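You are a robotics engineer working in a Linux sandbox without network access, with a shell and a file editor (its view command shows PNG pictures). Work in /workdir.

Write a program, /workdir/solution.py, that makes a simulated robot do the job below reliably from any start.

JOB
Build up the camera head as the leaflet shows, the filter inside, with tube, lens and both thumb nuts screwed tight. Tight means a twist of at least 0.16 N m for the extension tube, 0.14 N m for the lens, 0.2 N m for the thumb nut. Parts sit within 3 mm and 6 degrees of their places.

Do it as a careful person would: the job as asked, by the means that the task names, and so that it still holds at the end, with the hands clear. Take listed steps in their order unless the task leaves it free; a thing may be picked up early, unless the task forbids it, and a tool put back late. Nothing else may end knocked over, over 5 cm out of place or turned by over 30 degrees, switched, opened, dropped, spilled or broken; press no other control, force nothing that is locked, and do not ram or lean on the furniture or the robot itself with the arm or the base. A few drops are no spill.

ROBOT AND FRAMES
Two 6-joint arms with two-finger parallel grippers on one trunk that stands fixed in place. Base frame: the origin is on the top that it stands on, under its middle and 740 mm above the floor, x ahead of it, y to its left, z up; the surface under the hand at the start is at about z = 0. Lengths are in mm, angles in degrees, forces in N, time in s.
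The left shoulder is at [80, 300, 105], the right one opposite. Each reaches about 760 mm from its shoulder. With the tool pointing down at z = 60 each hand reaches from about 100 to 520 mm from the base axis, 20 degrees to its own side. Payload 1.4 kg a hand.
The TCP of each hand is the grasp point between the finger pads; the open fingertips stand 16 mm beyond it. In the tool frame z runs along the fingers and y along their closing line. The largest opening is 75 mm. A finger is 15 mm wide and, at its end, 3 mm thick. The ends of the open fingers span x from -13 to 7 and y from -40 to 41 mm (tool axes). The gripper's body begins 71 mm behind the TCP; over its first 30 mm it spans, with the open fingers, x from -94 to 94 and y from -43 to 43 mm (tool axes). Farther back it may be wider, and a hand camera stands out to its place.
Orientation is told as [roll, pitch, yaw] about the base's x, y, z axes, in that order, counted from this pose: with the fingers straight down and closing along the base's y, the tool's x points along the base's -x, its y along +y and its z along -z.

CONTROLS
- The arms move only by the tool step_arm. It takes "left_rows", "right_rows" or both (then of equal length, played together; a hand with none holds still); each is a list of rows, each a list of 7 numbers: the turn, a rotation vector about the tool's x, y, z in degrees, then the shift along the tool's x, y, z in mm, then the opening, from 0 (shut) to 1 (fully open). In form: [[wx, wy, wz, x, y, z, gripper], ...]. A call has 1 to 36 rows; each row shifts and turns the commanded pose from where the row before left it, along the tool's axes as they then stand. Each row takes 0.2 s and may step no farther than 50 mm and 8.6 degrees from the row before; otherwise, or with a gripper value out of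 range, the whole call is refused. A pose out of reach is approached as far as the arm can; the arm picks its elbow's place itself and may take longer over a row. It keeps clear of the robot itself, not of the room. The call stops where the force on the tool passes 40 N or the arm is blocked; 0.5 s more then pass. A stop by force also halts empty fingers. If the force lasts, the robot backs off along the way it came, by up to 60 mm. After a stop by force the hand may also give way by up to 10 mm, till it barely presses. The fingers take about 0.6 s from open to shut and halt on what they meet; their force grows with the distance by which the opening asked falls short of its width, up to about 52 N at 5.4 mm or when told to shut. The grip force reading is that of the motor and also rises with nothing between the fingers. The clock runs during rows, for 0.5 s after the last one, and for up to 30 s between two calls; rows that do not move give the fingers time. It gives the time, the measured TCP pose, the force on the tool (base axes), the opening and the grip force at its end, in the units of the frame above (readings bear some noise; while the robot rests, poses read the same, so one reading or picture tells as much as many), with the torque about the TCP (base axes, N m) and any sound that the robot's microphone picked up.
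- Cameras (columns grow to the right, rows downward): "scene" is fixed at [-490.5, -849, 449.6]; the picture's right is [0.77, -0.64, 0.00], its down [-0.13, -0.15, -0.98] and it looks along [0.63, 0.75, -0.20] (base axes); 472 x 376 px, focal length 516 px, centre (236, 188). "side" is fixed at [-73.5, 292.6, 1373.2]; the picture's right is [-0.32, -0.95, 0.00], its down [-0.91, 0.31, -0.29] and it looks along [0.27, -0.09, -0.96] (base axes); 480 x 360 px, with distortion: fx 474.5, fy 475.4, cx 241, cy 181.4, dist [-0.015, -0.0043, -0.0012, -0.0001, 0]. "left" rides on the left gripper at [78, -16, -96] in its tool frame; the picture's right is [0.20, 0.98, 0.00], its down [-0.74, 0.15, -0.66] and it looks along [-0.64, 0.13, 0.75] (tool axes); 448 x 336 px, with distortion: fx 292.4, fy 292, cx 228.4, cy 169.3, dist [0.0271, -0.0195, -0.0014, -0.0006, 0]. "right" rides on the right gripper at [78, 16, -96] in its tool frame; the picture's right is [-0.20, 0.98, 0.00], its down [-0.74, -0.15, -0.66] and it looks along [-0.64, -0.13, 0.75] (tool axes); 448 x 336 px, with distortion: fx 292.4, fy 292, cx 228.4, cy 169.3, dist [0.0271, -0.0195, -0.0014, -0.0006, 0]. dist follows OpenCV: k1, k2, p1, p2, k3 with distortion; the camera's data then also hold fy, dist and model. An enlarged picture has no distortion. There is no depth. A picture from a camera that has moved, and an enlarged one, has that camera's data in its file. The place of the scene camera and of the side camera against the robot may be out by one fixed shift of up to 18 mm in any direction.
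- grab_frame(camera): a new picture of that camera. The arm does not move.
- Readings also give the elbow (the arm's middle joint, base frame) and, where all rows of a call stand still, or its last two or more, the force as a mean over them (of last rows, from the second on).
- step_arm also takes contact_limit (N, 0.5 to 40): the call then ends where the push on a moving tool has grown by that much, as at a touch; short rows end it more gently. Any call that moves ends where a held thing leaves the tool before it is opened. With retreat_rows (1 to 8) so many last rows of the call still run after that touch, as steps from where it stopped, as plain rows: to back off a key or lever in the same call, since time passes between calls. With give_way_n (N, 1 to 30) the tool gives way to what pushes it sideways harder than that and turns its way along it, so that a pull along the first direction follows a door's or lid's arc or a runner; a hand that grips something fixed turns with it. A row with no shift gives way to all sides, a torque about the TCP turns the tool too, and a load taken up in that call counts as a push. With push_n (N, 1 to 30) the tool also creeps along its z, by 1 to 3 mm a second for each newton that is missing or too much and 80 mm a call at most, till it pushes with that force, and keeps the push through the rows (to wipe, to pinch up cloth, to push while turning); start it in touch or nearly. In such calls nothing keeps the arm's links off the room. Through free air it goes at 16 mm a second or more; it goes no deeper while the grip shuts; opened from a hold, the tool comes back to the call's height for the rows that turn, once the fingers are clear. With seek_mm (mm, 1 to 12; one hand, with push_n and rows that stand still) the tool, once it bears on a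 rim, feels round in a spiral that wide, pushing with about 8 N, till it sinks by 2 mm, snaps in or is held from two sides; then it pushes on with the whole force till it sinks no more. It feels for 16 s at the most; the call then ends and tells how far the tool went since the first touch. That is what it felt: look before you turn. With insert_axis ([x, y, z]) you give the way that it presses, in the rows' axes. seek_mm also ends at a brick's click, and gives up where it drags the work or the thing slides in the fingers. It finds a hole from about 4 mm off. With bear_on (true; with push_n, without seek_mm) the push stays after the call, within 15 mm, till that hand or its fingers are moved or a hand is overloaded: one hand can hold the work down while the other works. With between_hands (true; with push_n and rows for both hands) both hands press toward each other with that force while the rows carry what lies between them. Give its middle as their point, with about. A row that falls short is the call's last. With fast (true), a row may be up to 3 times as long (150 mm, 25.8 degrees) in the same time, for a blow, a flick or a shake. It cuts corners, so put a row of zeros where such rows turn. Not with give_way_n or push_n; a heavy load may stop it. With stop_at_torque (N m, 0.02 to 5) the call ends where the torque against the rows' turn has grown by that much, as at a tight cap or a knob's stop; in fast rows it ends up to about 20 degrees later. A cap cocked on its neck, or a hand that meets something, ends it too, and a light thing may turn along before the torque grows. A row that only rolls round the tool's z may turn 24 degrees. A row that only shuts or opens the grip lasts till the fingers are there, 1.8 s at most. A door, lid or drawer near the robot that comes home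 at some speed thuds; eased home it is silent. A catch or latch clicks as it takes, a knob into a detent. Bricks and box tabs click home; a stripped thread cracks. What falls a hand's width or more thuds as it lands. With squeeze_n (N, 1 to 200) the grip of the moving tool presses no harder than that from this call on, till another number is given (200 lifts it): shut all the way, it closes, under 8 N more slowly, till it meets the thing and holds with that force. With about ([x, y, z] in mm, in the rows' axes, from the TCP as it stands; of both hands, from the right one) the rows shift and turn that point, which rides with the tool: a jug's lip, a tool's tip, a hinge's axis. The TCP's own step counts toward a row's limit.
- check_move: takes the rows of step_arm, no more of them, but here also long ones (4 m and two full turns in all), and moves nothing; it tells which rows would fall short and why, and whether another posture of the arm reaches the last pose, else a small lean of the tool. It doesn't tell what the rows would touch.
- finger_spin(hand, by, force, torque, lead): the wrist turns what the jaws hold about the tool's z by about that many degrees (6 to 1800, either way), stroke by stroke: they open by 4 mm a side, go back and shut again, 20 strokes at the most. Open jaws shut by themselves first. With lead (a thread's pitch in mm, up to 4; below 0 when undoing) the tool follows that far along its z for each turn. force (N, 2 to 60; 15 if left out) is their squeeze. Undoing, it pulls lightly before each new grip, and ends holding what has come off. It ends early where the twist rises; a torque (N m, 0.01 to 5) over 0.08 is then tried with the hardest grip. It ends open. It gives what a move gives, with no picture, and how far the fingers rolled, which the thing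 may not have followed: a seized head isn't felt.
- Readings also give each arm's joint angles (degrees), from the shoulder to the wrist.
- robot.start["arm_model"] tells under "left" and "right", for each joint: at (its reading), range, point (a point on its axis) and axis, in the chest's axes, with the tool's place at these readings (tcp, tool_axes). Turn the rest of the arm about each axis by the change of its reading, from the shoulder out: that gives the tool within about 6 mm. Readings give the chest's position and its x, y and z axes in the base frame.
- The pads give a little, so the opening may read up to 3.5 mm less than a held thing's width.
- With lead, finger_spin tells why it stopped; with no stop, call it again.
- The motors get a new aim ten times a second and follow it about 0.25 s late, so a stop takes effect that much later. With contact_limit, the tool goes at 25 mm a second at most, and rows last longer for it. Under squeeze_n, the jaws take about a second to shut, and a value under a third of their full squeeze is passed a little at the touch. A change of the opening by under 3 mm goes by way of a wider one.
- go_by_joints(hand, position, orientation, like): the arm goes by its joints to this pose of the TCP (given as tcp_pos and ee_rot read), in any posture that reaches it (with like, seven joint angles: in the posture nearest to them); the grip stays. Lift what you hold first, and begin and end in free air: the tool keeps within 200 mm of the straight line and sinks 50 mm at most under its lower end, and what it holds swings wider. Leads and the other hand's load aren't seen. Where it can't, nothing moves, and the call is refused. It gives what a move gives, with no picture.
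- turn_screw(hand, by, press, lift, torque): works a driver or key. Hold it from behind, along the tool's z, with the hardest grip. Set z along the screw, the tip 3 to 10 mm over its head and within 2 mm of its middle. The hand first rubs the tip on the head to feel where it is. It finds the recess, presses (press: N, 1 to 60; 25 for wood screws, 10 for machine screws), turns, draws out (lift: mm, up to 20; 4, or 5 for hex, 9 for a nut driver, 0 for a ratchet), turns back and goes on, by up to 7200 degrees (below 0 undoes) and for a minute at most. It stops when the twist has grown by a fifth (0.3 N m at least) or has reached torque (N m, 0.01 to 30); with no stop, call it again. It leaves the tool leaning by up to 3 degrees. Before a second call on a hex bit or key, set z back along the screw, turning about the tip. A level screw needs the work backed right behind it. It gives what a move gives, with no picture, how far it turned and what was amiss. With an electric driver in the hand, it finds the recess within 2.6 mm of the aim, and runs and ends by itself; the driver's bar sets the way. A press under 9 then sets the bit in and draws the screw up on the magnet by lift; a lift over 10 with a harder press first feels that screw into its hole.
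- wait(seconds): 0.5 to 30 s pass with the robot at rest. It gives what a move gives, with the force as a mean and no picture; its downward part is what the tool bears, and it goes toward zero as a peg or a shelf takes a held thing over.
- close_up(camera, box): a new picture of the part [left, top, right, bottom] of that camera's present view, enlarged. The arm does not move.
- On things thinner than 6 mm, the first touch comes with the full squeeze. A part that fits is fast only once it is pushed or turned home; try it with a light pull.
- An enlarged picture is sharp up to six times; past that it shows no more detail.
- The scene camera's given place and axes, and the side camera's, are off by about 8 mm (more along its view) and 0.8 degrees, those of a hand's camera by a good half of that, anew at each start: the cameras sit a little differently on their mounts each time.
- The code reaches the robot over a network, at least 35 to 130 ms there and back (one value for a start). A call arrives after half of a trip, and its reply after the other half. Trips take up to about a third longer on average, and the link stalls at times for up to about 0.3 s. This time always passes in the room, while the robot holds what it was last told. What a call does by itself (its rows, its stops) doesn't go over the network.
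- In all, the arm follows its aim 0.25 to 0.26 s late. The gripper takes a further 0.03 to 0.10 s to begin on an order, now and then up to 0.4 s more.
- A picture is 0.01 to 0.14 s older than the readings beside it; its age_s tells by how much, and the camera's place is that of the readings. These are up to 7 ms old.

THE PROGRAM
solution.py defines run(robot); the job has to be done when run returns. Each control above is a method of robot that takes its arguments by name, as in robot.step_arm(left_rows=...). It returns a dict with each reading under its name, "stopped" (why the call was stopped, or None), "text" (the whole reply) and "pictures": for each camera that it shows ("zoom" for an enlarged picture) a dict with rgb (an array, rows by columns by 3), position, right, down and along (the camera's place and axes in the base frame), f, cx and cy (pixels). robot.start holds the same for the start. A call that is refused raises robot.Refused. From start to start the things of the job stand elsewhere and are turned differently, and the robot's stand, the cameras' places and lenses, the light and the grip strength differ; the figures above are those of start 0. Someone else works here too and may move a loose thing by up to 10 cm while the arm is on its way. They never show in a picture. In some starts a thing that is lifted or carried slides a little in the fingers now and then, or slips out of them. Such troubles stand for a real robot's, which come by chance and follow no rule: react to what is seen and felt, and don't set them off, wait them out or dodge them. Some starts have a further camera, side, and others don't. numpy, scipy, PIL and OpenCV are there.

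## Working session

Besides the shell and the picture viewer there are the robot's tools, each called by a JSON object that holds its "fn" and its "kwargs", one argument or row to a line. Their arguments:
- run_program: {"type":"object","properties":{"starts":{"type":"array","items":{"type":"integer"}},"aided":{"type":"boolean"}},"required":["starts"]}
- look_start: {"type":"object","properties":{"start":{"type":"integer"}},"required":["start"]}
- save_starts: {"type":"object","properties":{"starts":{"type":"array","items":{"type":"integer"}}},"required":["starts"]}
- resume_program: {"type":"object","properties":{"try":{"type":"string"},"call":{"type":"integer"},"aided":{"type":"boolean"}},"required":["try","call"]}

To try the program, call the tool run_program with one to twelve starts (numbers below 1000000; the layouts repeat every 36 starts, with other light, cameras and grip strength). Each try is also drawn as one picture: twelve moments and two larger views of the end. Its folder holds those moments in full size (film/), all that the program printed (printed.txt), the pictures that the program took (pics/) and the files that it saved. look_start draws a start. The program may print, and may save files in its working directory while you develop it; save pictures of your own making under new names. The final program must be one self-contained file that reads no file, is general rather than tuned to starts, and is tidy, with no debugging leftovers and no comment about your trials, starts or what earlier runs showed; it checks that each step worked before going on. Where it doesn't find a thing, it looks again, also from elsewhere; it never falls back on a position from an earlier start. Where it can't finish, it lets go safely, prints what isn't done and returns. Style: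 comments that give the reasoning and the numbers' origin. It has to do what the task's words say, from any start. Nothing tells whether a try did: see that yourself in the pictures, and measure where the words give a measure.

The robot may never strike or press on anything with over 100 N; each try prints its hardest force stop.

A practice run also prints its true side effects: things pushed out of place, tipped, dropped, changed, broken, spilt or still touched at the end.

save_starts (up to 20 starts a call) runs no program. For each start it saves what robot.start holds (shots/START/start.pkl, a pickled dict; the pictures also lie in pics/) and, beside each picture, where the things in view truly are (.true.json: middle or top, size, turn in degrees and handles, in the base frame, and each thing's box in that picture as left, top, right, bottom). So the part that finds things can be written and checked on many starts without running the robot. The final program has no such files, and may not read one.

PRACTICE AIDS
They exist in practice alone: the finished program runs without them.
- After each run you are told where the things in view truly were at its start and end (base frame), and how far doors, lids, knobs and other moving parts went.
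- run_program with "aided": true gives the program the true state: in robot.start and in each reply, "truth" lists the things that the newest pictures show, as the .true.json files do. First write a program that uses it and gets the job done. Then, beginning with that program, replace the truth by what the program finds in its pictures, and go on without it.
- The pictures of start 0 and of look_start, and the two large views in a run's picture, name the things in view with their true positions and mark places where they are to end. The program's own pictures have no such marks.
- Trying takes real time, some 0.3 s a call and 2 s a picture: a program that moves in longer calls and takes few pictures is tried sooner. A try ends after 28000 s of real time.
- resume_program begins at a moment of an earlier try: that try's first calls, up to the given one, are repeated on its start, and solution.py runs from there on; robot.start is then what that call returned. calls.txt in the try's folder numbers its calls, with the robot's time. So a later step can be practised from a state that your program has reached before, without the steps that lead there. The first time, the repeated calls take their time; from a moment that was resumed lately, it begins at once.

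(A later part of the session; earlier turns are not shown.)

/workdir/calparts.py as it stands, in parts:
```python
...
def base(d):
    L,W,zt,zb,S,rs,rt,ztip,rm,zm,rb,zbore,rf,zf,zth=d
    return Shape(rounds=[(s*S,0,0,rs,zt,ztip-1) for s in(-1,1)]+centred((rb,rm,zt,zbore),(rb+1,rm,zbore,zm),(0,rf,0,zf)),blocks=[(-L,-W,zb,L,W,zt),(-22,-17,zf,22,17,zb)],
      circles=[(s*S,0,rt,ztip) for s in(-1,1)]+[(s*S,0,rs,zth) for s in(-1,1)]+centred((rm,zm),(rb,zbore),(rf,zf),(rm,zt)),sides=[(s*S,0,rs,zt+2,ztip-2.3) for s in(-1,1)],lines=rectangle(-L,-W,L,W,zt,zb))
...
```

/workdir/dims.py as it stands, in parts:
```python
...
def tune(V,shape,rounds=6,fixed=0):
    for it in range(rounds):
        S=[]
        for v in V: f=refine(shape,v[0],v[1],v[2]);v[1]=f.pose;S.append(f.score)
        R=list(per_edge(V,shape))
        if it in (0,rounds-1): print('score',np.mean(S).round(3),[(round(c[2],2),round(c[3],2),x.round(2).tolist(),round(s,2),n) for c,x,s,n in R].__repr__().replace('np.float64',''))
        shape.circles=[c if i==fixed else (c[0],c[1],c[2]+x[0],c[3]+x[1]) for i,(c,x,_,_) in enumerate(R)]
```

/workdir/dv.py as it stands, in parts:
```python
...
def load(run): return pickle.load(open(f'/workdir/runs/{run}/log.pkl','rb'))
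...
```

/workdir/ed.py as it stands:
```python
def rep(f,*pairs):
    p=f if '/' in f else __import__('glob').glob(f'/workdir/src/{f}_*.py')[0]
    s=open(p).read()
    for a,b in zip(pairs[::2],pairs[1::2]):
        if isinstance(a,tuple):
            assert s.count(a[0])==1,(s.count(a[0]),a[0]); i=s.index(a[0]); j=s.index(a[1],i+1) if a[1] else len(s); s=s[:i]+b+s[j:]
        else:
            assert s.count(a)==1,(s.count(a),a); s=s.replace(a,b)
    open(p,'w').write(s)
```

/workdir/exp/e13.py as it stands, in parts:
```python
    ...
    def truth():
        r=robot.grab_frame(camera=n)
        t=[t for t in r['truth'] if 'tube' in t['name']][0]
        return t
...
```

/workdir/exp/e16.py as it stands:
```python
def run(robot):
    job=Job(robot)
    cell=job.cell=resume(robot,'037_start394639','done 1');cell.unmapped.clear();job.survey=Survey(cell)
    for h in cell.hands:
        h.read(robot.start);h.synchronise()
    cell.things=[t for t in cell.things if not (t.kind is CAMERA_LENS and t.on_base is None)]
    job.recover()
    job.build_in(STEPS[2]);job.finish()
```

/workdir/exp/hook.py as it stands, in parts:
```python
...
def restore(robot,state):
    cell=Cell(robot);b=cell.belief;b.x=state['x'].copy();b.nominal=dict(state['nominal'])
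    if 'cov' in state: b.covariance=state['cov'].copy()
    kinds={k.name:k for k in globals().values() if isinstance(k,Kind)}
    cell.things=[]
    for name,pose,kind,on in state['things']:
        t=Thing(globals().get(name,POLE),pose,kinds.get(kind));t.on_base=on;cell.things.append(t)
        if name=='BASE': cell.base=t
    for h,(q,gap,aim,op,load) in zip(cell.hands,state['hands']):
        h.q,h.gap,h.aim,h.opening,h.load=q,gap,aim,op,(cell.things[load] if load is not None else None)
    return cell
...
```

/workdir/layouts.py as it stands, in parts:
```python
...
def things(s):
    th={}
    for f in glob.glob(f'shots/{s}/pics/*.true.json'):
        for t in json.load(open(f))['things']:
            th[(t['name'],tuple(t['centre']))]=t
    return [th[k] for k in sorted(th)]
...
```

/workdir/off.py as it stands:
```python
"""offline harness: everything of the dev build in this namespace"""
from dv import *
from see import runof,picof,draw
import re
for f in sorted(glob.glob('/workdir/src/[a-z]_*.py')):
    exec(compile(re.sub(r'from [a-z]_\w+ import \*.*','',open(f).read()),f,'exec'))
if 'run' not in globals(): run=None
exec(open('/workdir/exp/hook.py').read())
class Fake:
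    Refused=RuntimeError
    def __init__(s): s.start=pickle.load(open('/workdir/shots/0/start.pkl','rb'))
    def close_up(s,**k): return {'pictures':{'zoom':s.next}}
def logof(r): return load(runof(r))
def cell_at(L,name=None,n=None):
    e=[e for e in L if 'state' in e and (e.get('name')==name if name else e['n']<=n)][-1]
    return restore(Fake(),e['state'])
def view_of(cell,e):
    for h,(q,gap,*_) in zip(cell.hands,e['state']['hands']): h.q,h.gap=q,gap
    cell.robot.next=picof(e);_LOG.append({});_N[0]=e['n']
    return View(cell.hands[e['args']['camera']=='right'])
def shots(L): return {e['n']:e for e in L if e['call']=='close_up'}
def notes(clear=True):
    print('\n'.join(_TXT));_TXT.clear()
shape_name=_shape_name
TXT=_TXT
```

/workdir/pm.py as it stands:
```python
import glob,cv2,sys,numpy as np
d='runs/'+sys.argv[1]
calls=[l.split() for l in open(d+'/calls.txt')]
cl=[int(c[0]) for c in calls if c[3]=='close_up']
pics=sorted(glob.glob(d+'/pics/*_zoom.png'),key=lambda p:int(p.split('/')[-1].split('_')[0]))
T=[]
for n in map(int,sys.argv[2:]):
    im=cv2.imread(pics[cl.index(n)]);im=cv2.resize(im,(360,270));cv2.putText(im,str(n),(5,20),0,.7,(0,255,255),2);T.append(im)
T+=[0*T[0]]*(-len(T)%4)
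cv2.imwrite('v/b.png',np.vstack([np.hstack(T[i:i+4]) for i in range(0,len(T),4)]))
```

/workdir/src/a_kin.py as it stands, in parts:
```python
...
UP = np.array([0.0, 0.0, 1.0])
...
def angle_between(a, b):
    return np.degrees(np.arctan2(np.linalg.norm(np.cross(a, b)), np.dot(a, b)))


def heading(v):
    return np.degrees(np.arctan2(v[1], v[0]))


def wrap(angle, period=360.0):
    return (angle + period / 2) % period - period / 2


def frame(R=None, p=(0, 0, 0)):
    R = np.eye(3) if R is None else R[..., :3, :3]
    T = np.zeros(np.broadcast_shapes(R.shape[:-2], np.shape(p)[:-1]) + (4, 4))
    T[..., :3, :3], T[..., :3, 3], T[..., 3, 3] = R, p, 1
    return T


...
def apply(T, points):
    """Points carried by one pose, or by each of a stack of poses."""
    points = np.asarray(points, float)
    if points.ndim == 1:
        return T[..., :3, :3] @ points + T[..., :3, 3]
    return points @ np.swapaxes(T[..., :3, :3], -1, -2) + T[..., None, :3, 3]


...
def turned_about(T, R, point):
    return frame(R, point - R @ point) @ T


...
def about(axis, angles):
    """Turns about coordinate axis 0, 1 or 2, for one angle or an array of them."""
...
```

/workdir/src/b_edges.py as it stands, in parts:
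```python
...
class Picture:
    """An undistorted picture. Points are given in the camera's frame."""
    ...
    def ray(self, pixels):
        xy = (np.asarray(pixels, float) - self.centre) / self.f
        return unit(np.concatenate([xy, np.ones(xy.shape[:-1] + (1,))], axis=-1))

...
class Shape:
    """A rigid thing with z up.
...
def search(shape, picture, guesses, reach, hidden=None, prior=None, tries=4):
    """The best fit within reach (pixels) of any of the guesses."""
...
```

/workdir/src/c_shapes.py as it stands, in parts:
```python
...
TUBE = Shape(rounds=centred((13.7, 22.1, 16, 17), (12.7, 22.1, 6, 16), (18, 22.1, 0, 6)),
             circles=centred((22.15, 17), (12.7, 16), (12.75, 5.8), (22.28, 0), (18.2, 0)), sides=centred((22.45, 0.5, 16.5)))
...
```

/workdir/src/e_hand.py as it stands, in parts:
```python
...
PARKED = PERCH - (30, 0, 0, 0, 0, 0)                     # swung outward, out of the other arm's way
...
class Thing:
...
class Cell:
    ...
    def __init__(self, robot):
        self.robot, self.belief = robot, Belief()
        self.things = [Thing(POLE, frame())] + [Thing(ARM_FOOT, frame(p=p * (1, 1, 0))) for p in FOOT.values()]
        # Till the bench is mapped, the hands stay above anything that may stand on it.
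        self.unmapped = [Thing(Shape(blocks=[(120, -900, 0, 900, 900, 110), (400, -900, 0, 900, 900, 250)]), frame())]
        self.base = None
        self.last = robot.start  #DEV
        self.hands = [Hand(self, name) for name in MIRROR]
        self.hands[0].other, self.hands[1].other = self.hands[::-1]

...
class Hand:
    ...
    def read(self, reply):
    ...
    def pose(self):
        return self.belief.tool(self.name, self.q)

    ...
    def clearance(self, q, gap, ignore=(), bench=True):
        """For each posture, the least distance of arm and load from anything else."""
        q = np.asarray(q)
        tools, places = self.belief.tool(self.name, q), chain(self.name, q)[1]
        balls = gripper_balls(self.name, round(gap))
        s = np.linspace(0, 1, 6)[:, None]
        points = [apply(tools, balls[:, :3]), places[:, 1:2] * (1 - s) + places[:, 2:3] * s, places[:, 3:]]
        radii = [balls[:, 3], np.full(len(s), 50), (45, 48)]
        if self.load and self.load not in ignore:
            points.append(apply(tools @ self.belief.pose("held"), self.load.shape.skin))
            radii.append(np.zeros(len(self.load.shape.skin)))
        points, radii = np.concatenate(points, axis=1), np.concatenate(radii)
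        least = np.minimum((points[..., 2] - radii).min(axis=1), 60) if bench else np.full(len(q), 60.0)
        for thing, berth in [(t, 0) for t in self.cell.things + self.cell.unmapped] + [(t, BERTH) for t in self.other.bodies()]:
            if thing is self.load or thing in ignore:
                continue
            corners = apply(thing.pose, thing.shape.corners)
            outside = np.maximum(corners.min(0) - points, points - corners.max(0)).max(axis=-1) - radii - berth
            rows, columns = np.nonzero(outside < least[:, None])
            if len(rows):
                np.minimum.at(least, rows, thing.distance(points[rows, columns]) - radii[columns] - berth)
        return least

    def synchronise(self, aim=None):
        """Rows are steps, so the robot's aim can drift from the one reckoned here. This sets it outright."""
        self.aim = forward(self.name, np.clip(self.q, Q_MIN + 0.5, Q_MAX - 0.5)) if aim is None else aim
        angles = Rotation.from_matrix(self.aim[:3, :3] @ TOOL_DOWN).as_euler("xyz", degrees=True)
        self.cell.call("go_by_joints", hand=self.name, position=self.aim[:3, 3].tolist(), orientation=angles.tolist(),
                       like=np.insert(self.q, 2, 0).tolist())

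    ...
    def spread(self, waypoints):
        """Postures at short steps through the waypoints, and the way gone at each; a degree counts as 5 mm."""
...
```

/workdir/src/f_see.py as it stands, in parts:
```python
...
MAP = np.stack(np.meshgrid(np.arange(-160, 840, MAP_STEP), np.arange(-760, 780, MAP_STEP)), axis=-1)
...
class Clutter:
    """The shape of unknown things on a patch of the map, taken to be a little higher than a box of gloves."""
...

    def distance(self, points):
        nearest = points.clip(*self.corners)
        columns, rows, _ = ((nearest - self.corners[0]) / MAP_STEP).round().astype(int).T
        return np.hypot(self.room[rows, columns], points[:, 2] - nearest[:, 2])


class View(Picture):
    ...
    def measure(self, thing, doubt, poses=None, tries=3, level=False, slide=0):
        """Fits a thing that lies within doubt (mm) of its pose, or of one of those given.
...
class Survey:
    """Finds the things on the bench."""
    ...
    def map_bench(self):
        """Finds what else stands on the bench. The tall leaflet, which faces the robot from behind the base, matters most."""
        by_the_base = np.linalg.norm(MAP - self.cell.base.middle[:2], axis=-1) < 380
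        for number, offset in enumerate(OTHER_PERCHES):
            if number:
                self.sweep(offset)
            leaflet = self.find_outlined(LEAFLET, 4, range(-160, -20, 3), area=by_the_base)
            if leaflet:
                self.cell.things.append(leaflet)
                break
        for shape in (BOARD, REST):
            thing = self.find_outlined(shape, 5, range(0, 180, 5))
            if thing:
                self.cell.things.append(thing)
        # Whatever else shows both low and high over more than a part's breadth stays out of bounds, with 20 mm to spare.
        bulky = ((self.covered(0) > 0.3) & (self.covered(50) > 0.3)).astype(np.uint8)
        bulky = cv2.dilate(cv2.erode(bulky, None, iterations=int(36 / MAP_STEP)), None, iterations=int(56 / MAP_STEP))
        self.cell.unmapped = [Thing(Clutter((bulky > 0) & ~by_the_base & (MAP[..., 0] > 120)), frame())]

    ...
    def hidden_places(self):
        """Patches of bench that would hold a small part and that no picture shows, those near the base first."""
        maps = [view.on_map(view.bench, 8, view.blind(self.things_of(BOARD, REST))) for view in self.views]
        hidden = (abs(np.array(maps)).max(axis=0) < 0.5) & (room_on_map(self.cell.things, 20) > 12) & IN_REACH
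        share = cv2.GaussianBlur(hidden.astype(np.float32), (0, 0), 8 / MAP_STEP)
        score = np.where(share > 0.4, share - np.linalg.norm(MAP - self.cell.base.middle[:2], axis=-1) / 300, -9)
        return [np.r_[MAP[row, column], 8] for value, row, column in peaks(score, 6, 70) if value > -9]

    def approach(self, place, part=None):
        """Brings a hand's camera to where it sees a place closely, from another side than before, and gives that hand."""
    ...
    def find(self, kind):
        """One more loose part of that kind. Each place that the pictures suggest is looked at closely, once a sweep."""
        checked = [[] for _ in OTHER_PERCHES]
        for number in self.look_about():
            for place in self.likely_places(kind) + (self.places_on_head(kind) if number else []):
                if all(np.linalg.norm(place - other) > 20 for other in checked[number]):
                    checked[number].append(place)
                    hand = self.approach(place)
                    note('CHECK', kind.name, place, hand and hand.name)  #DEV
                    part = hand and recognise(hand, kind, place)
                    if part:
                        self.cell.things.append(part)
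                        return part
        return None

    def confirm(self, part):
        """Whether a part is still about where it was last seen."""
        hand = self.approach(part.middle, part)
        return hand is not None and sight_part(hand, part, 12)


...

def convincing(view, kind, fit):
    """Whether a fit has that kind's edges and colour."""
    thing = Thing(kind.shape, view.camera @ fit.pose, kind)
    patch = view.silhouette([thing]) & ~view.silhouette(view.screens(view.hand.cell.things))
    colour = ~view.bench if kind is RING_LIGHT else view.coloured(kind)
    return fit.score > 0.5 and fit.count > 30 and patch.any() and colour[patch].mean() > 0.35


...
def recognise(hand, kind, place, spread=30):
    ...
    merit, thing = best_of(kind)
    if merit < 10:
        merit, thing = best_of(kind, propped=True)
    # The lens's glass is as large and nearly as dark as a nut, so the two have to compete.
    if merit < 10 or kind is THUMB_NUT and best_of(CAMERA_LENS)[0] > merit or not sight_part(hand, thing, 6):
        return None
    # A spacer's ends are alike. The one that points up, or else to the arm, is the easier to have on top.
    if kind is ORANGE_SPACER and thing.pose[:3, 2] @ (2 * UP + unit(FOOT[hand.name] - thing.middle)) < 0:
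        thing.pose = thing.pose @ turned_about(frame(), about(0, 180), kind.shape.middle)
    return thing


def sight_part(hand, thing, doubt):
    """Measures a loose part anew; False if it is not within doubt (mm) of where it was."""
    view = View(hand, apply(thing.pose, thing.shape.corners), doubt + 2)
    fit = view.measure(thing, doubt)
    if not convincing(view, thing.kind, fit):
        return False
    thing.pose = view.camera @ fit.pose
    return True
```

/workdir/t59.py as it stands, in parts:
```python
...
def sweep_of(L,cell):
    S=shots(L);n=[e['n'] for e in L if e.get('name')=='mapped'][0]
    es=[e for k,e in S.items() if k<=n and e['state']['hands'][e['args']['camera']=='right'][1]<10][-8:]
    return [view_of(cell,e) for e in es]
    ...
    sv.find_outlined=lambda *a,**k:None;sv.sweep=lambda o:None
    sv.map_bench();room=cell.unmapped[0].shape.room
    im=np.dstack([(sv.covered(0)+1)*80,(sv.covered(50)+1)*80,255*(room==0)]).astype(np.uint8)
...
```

View /workdir/v/b.png

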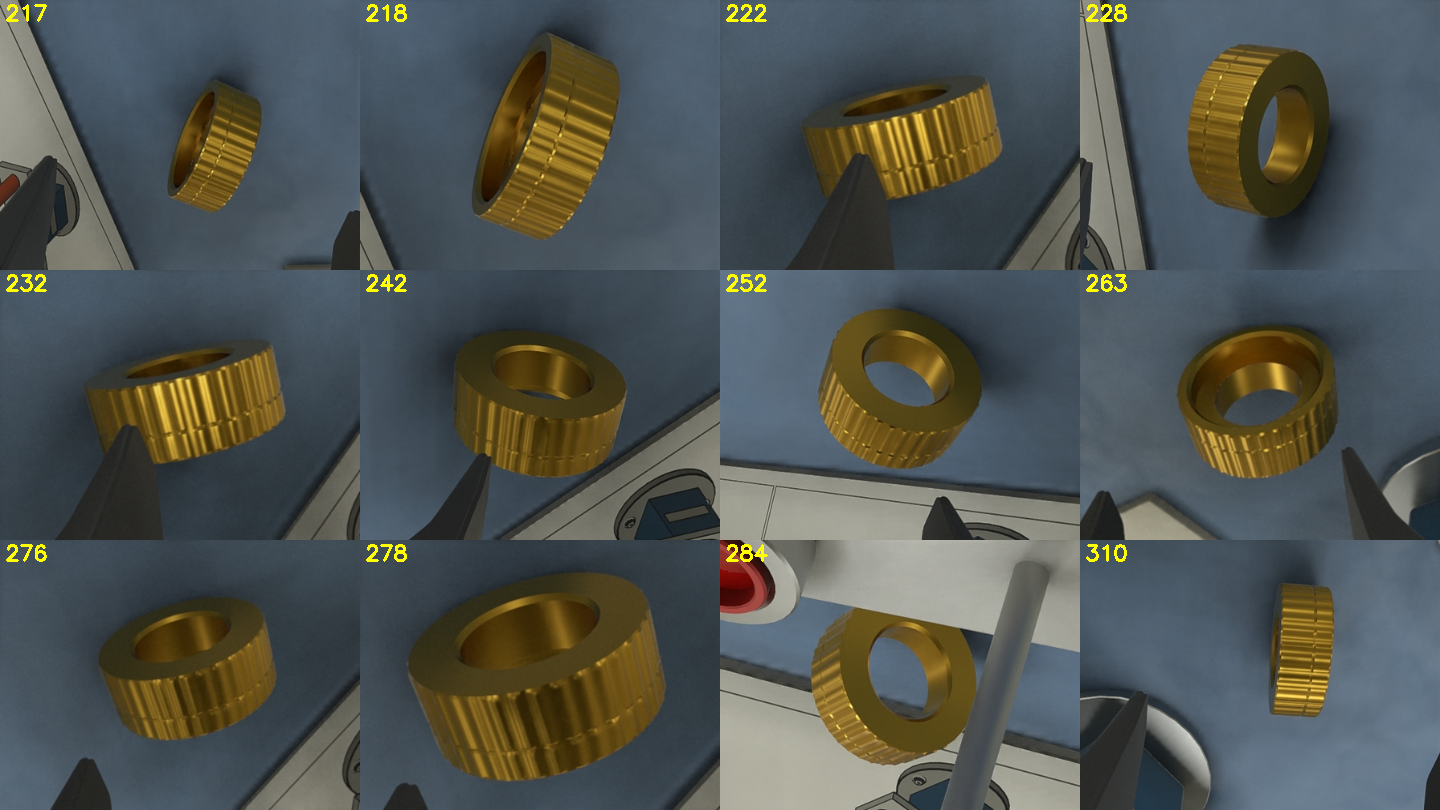

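```bash
cd /workdir; sed -n 150,240p src/b_edges.py; cat > t60.py <<'E'
from off import *
import json
d='runs/040_start547699'
calls=[l.split() for l in open(d+'/calls.txt')]
cl=[int(c[0]) for c in calls if c[3]=='close_up']
pics=sorted(glob.glob(d+'/pics/*_zoom.png'),key=lambda p:int(p.split('/')[-1].split('_')[0]))
for n in (217,218,222,228,232,242,252,263,276,278,310):
    f=pics[cl.index(n)];j=json.load(open(f[:-3]+'json'));j['rgb']=cv2.imread(f)[...,::-1]
    P=Picture(j);C=frame(np.array([j['right'],j['down'],j['along']]).T,j['position'])
    hsv=cv2.cvtColor(P.smooth/255,cv2.COLOR_RGB2HSV);m=(hsv[...,0]>25)&(hsv[...,0]<66)&(hsv[...,1]>.5)
    y,x=np.nonzero(m);(cx,cy),r=cv2.minEnclosingCircle(np.c_[x,y].astype(np.float32));mid=P.ray([cx,cy])*23.3*P.f/r
    out=[]
    for a in range(0,360,30):
        G=[]
        for b in (-10,0,10):
            R=C[:3,:3].T@about(2,a+b)@about(0,90)
            G+=[frame(R,mid*s-R@TUBE.middle) for s in (.97,1,1.03)]
        fit=search(TUBE,P,G,30);W=C@fit.pose
        out.append((round(fit.merit,1),round(fit.score,2),fit.count,round(heading(W[:3,2])),round(angle_between(W[:3,2],UP)),apply(W,TUBE.middle).round().tolist()))
    out.sort(reverse=True);o=next(o for o in out if abs(wrap(o[3]-out[0][3]))>25)
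    print(n,P.size,out[0],'|',o)
E
python3 t60.py | sed 's/np.float64//g'
```

```text
def outline(shape, pose, picture, hidden=None, spacing=5.0):
    """The visible edge points of a shape at pose: in the camera's frame, as pixels, and their normals."""
    points, ways = shape.edges(inv(pose)[:3, 3], spacing * np.linalg.norm(pose[:3, 3]) / picture.f)
    points, ways = apply(pose, points), ways @ pose[:3, :3].T
    pixels = picture.project(points)
    keep = picture.contains(pixels) & (points[:, 2] > 20)
    if hidden is not None:
        keep &= ~hidden(points)
    along = unit(picture.project(points + 0.01 * ways) - pixels)
    return points[keep], pixels[keep], (along[:, ::-1] * [1, -1])[keep]


def nudged(pose, step):
    """pose turned about its own origin by step[:3] and shifted by step[3:], both in the outer axes."""
    return frame(turn(step[:3]) @ pose[:3, :3], pose[:3, 3] + step[3:])


def difference(pose, other):
    return np.r_[turn_of(pose[:3, :3] @ other[:3, :3].T), pose[:3, 3] - other[:3, 3]]


class Fit:
    """A measured pose in a camera's frame, its information matrix, and the share of edges that matched."""

    def __init__(self, pose, information, score, count):
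        self.pose, self.information, self.score, self.count = pose, information, score, count
        self.merit = (score - 0.45) * count   # how many edge points it explains beyond chance


def refine(shape, picture, pose, hidden=None, prior=None, reaches=(5, 4, 3, 2, 1.5, 1.2, 1.2)):
    """Gauss-Newton on the edge offsets. prior is (pose, information) of what was known before."""
    expected, belief = prior or (pose, np.zeros((6, 6)))
    damping = np.diag([0.02] * 3 + [0.005] * 3)
    for reach in reaches:
        points, pixels, normals = outline(shape, pose, picture, hidden)
        if len(points) < 12:
            return Fit(pose, np.zeros((6, 6)), 0.0, len(points))
        offset, clear = picture.nearest_edges(pixels, normals, reach)
        pull = np.c_[normals, -(normals * points[:, :2]).sum(1) / points[:, 2]] * picture.f / points[:, 2:]
        J = np.c_[np.radians(np.cross(points - pose[:3, 3], pull)), pull]
        step, strayed = np.zeros(6), difference(pose, expected)
        for _ in range(4):
            weight = clear / (1 + ((offset - J @ step) / (0.8 * reach)) ** 2) ** 2
            information = J.T @ (J * weight[:, None]) / reach ** 2
            step = np.linalg.solve(information + belief + damping, J.T @ (weight * offset) / reach ** 2 - belief @ strayed)
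        pose = nudged(pose, step)
    score = np.mean(np.sqrt(clear) * np.exp(-0.5 * ((offset - J @ step) / 1.3) ** 2))
    return Fit(pose, information, score, len(points))


def matches(shape, picture, guesses, reach, hidden=None):
    """Slides each guess up to reach pixels over the picture. Gives the poses where edges lie nearest, the best first."""
    near = np.exp(-0.5 * (picture.edge_distances[:, ::2, ::2] / 3) ** 2)
    near -= 0.7 * np.array([cv2.blur(layer, (21, 21)) for layer in near])   # print and clutter match anything
    n = int(reach / 2) + 1
    near = np.pad(near, ((0, 0), (n, n + 1), (n, n + 1)))
    found = []
    for pose in guesses:
        points, pixels, normals = outline(shape, pose, picture, hidden, spacing=7.0)
        if len(points) < 10:
            continue
        bins = np.round(np.arctan2(normals[:, 1], normals[:, 0]) * EDGE_BINS / np.pi).astype(int) % EDGE_BINS
        votes = np.zeros((2 * n + 1, 2 * n + 1), np.float32)
        for k, (u, v) in zip(bins, np.round(pixels / 2).astype(int)):
            votes += near[k, v:v + 2 * n + 1, u:u + 2 * n + 1]
        middle = pixels.mean(0)
        for _ in range(2):
            _, best, _, at = cv2.minMaxLoc(votes)
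            swing = turn_onto(picture.ray(middle), picture.ray(middle + 2 * (np.array(at) - n)))
            found.append((best / len(points), frame(swing) @ pose))
            cv2.circle(votes, at, 4, -1e3, -1)
    return [pose for _, pose in sorted(found, key=lambda item: -item[0])]


def search(shape, picture, guesses, reach, hidden=None, prior=None, tries=4):
    """The best fit within reach (pixels) of any of the guesses."""
    fits = [refine(shape, picture, pose, hidden, prior) for pose in matches(shape, picture, guesses, reach, hidden)[:tries]]
    best = max(fits, key=lambda fit: fit.score, default=Fit(guesses[0], np.zeros((6, 6)), 0.0, 0))
    while 0.25 < best.score < 0.85:   # it may have caught on some of its edges only: reach farther
        fit = max((refine(shape, picture, best.pose, hidden, prior, (far, far, 0.7 * far, 4, 3, 2, 1.5, 1.2, 1.2))
                   for far in (6, 13)), key=lambda fit: fit.score)
        if fit.score < best.score + 0.01:
            break
        best = fit
    return best
217 [448 333] ((62.9), (0.71), 244, 136, 93, [413.0, 88.0, 17.0]) | ((50.3), (0.73), 183, -44, 87, [413.0, 88.0, 17.0])
218 [448 333] ((79.0), (0.72), 289, -44, 87, [413.0, 89.0, 17.0]) | ((67.8), (0.63), 386, 136, 93, [413.0, 88.0, 17.0])
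222 [448 333] ((77.1), (0.72), 286, 142, 90, [422.0, 105.0, 11.0]) | ((5.1), (0.46), 363, -38, 90, [422.0, 105.0, 11.0])
228 [448 333] ((119.8), (0.84), 304, 137, 97, [412.0, 102.0, 25.0]) | ((-46.7), (0.33), 393, -43, 85, [409.0, 107.0, 30.0])
232 [448 333] ((67.3), (0.68), 288, 142, 90, [422.0, 106.0, 11.0]) | ((-9.2), (0.42), 365, -38, 89, [422.0, 106.0, 11.0])
242 [448 333] ((104.2), (0.81), 291, 136, 92, [422.0, 103.0, 20.0]) | ((11.6), (0.48), 371, -44, 87, [422.0, 103.0, 20.0])
252 [448 333] ((109.5), (0.85), 273, 136, 96, [429.0, 102.0, 20.0]) | ((-20.9), (0.32), 166, -139, 86, [408.0, 119.0, 34.0])
263 [448 333] ((99.0), (0.71), 383, 143, 91, [426.0, 110.0, 19.0]) | ((0.6), (0.45), 284, -38, 89, [423.0, 113.0, 19.0])
276 [448 333] ((113.3), (0.86), 276, 143, 90, [422.0, 100.0, 15.0]) | ((29.7), (0.53), 361, -37, 90, [422.0, 100.0, 16.0])
278 [448 333] ((146.5), (0.81), 403, 143, 90, [421.0, 100.0, 15.0]) | ((18.2), (0.48), 527, -37, 90, [422.0, 100.0, 15.0])
310 [448 333] ((52.9), (0.68), 234, -44, 85, [435.0, 86.0, 23.0]) | ((50.5), (0.73), 181, 136, 95, [435.0, 86.0, 23.0])
```

```bash
cd /workdir; python3 - <<'E'
from ed import rep
rep('e',
'''        self.unmapped = [Thing(Shape(blocks=[(120, -900, 0, 900, 900, 110), (400, -900, 0, 900, 900, 250)]), frame())]
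''','''        self.unmapped = Thing(Shape(blocks=[(120, -900, 0, 900, 900, 110), (400, -900, 0, 900, 900, 250)]), frame())
''',
'self.cell.things + self.cell.unmapped]','self.cell.things + [self.cell.unmapped]]')
rep('f',
'''    def distance(self, points):
        nearest''','''    def clear_round(self, place):
        """Where a part is found there is room to grip it; what was taken for clutter may have been glare."""
        self.room = np.maximum(self.room, 55 - np.linalg.norm(MAP - place[:2], axis=-1))

    def distance(self, points):
        nearest''',
'''[Thing(Clutter((bulky > 0) & ~by_the_base & (MAP[..., 0] > 120)), frame())]''','''Thing(Clutter((bulky > 0) & ~by_the_base & (MAP[..., 0] > 120)), frame())''',
'''                        self.cell.things.append(part)
''','''                        self.cell.things.append(part)
                        self.cell.unmapped.shape.clear_round(part.middle)
''',
'''        return hand is not None and sight_part(hand, part, 12)
''','''        return hand is not None and sight_part(hand, part, 12, either_way=abs(part.pose[2, 2]) < 0.5)
''',
'''def convincing(view, kind, fit):''','''def end_for_end(thing):
    return thing.pose @ turned_about(frame(), about(0, 180), thing.shape.middle)


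def convincing(view, kind, fit):''',
'''        thing.pose = thing.pose @ turned_about(frame(), about(0, 180), kind.shape.middle)
''','''        thing.pose = end_for_end(thing)
''',
'''def sight_part(hand, thing, doubt):
    """Measures a loose part anew; False if it is not within doubt (mm) of where it was."""
''','''def sight_part(hand, thing, doubt, either_way=False):
    """Measures a loose part anew; False if it is not within doubt (mm) of where it was.

    With either_way, its ends may have been mixed up: from the side, they fit within a fifth of each other.
    """
''',
'''    fit = view.measure(thing, doubt)
    if not convincing''','''    fit = view.measure(thing, doubt)
    if either_way:
        other = view.measure(thing, doubt, [end_for_end(thing)])
        fit = other if other.merit > 1.3 * max(fit.merit, 0) else fit
    if not convincing''')
rep('/workdir/exp/hook.py','''    cell.things=[]
''','''    cell.things=[];cell.unmapped=Thing(Clutter(MAP[...,0]>830),frame())
''')
rep('/workdir/dry.py','cell.unmapped.clear()','cell.unmapped=Thing(Clutter(MAP[...,0]>830),frame())')
E
sed -i 's/unmapped\[0\]/unmapped/g' t59.py; python3 t59.py 036_start680036 | cut -c1-90
cat > t61.py <<'E'
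# search views and the routes between them against the true glove box, with and without the clutter map
from off import *
from layouts import things as truth
exec(open('t59.py').read().split('tiles=[]')[0].split('truth\n')[1])
for d in sorted(sum((glob.glob(f'runs/{r}*') for r in sys.argv[1:]),[])):
    s=int(d.split('start')[1])%36;B=[t for t in truth(s) if 'glove' in t['name']]
    if not B: continue
    L=logof(d[5:]);c=np.array(B[0]['centre']);box=Thing(Shape(blocks=[(-107.5,-61,0,107.5,61,66)]),frame(about(2,B[0]['yaw']),c*(1,1,0)))
    out=[]
    for use in (0,1):
        cell=cell_at(L,'mapped');sv=Survey(cell);sv.views=sweep_of(L,cell)
        if use: sv.find_outlined=lambda *a,**k:None;sv.sweep=lambda o:None;sv.map_bench()
        h=cell.hands[0]
        for g in cell.hands: g.q=PARKED;g.gap=g.opening=75
        least=[];fails=0
        def glide(route,speed):
            path=h.spread([h.q,*route])[0];T,U=cell.things,cell.unmapped;cell.things,cell.unmapped=[],box
            least.append(h.clearance(path,75,bench=False).min());cell.things,cell.unmapped=T,U;h.q=route[-1]
        h.glide=glide;cell.hands=[h];rng=np.random.default_rng(1)
        for p in sv.hidden_places()+[np.r_[c[:2]+rng.uniform((-160,-220),(0,160)),8] for _ in range(8)]:
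            if cell.base.distance(p)<40: continue
            try: fails+=sv.approach(p) is None
            except Trouble as e: fails+=100
        out.append((np.sort(least)[:3].round(),fails))
    print(d[5:],s,out,flush=True)
E
time python3 t61.py 036; cat exp/e16.py
```

```text
036_start680036 32 box corners [0. 0. 0. 0.] nearest part 320.0
036_start147925 1 [(array([34., 36., 36.]), 0), (array([41., 41., 44.]), 0)]
036_start275740 16 [(array([35., 35., 40.]), 0), (array([37., 38., 40.]), 0)]
036_start289249 25 [(array([35., 35., 37.]), 0), (array([35., 35., 37.]), 0)]
036_start310045 13 [(array([32., 36., 36.]), 0), (array([39., 39., 44.]), 0)]
036_start318243 3 [(array([30., 30., 35.]), 0), (array([60., 60., 60.]), 0)]
036_start40279 31 [(array([27., 27., 31.]), 0), (array([43., 60., 60.]), 0)]
036_start680036 32 [(array([38., 38., 38.]), 0), (array([35., 35., 39.]), 0)]
036_start848265 33 [(array([35., 35., 38.]), 0), (array([35., 35., 38.]), 0)]
def run(robot):
    job=Job(robot)
    cell=job.cell=resume(robot,'037_start394639','done 1');cell.unmapped.clear();job.survey=Survey(cell)
    for h in cell.hands:
        h.read(robot.start);h.synchronise()
    cell.things=[t for t in cell.things if not (t.kind is CAMERA_LENS and t.on_base is None)]
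    job.recover()
    job.build_in(STEPS[2]);job.finish()
real	0m20.886s
user	0m24.671s
sys	0m0.315s
```

```bash
cd /workdir; python3 pm.py 040_start880249 115 120 122 124 126 127 132 134; python3 - <<'E'
import glob,json,numpy as np
d='runs/040_start880249'
calls=[l.split() for l in open(d+'/calls.txt')]
cl=[int(c[0]) for c in calls if c[3]=='close_up']
pics=sorted(glob.glob(d+'/pics/*_zoom.json'),key=lambda p:int(p.split('/')[-1].split('_')[0]))
for n in (115,120,122,124,126):
    j=json.load(open(pics[cl.index(n)]));R=np.array([j['right'],j['down'],j['along']]).T
    r=R@[(224-j['cx'])/j['f'],(168-j['cy'])/j['f'],1];p=np.array(j['position'])
    print(n,p,j['along'],j['down'],(p+r*(8-p[2])/r[2]).round())
E
```

```text
115 [299.1 -50.9 183.9] [0.625, -0.4051, -0.6673] [0.1337, -0.7867, 0.6027] [425. -96.   8.]
120 [580.8 167.3 192. ] [0.5916, 0.3046, -0.7465] [-0.4368, 0.8993, 0.0208] [753. 185.   8.]
122 [592.1 357.7 194.3] [0.4612, 0.4855, -0.7427] [-0.7132, 0.7007, 0.0152] [748. 445.   8.]
124 [571.8 132.7 193. ] [0.6171, 0.2571, -0.7437] [-0.3757, 0.9267, 0.0087] [744. 138.   8.]
126 [316.8 185.1 180.1] [0.0439, -0.8051, -0.5915] [0.2185, -0.57, 0.792] [ 338. -125.    8.]
```

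View /workdir/v/b.png

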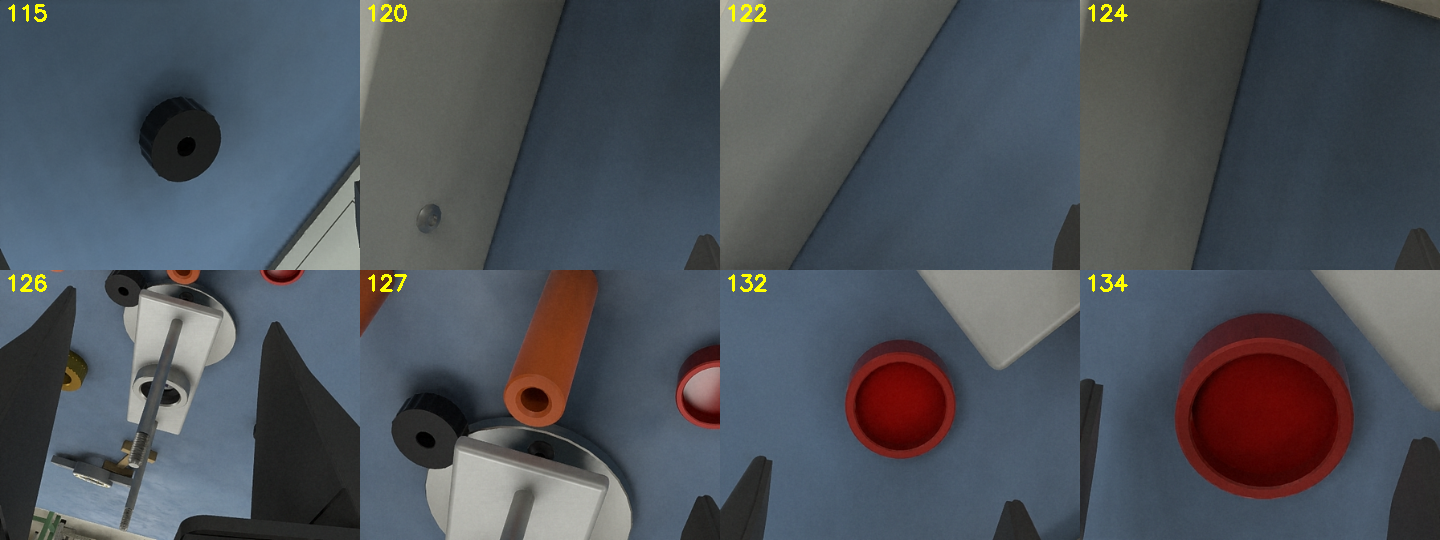

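```bash
cd /workdir; sed -i 's/for p in sv.hidden_places()+\[np.r_\[c\[:2\]+rng.uniform((-160,-220),(0,160)),8\] for _ in range(8)\]:/for p in [np.r_[c[:2]+o,8] for o in [(113,-345),(108,-85),(104,-392)]+[rng.uniform((-100,-220),(115,200)) for _ in range(14)]]:/' t61.py; python3 t61.py 036 037
```

```text
036_start147925 1 [(array([-26., -19., -19.]), 0), (array([33., 35., 40.]), 0)]
036_start275740 16 [(array([-22., -21., -19.]), 1), (array([42., 42., 43.]), 1)]
036_start289249 25 [(array([-24., -21., -13.]), 0), (array([34., 34., 36.]), 0)]
036_start310045 13 [(array([-39., -27., -25.]), 0), (array([30., 36., 37.]), 0)]
036_start318243 3 [(array([-26., -26., -26.]), 0), (array([38., 39., 40.]), 1)]
036_start40279 31 [(array([-31., -31., -31.]), 0), (array([34., 36., 36.]), 0)]
036_start680036 32 [(array([-31., -31., -23.]), 0), (array([33., 34., 35.]), 0)]
036_start848265 33 [(array([-33., -25., -20.]), 0), (array([29., 34., 34.]), 1)]
037_start106418 2 [(array([-23., -23., -19.]), 1), (array([40., 42., 42.]), 2)]
037_start141966 18 [(array([-24., -24., -24.]), 0), (array([31., 33., 33.]), 0)]
037_start245396 20 [(array([-25., -25., -24.]), 0), (array([33., 35., 35.]), 0)]
037_start269731 19 [(array([-22., -22., -21.]), 0), (array([36., 36., 37.]), 0)]
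037_start310742 26 [(array([-34., -34., -34.]), 0), (array([34., 35., 35.]), 1)]
037_start382845 21 [(array([-31., -29., -22.]), 0), (array([32., 37., 42.]), 0)]
037_start394639 7 [(array([-20., -19., -19.]), 0), (array([30., 38., 38.]), 0)]
037_start633498 6 [(array([-25., -24., -24.]), 2), (array([33., 34., 36.]), 2)]
037_start653571 27 [(array([-24., -24., -23.]), 1), (array([31., 35., 37.]), 1)]
```

```bash
cd /workdir; cp -r src bak_src_9; python3 build.py exp/none.py; python3 -c "
for s in [823280, 565106, 112648, 286132, 467362, 658529, 815577, 965406, 579870, 128381, 369483, 983361, 556454, 60133, 869417, 885060, 810260, 424700, 788541, 611813, 992813, 636009, 557760, 260842, 564824, 437961, 167774, 777294, 778108, 231665, 61431, 313282, 144972]: print(s,s%36,end='; ')"
```

```text
2139 lines
823280 32; 565106 14; 112648 4; 286132 4; 467362 10; 658529 17; 815577 33; 965406 30; 579870 18; 128381 5; 369483 15; 983361 21; 556454 2; 60133 13; 869417 17; 885060 0; 810260 8; 424700 8; 788541 33; 611813 29; 992813 5; 636009 33; 557760 12; 260842 22; 564824 20; 437961 21; 167774 14; 777294 18; 778108 4; 231665 5; 61431 15; 313282 10; 144972 0; 
```

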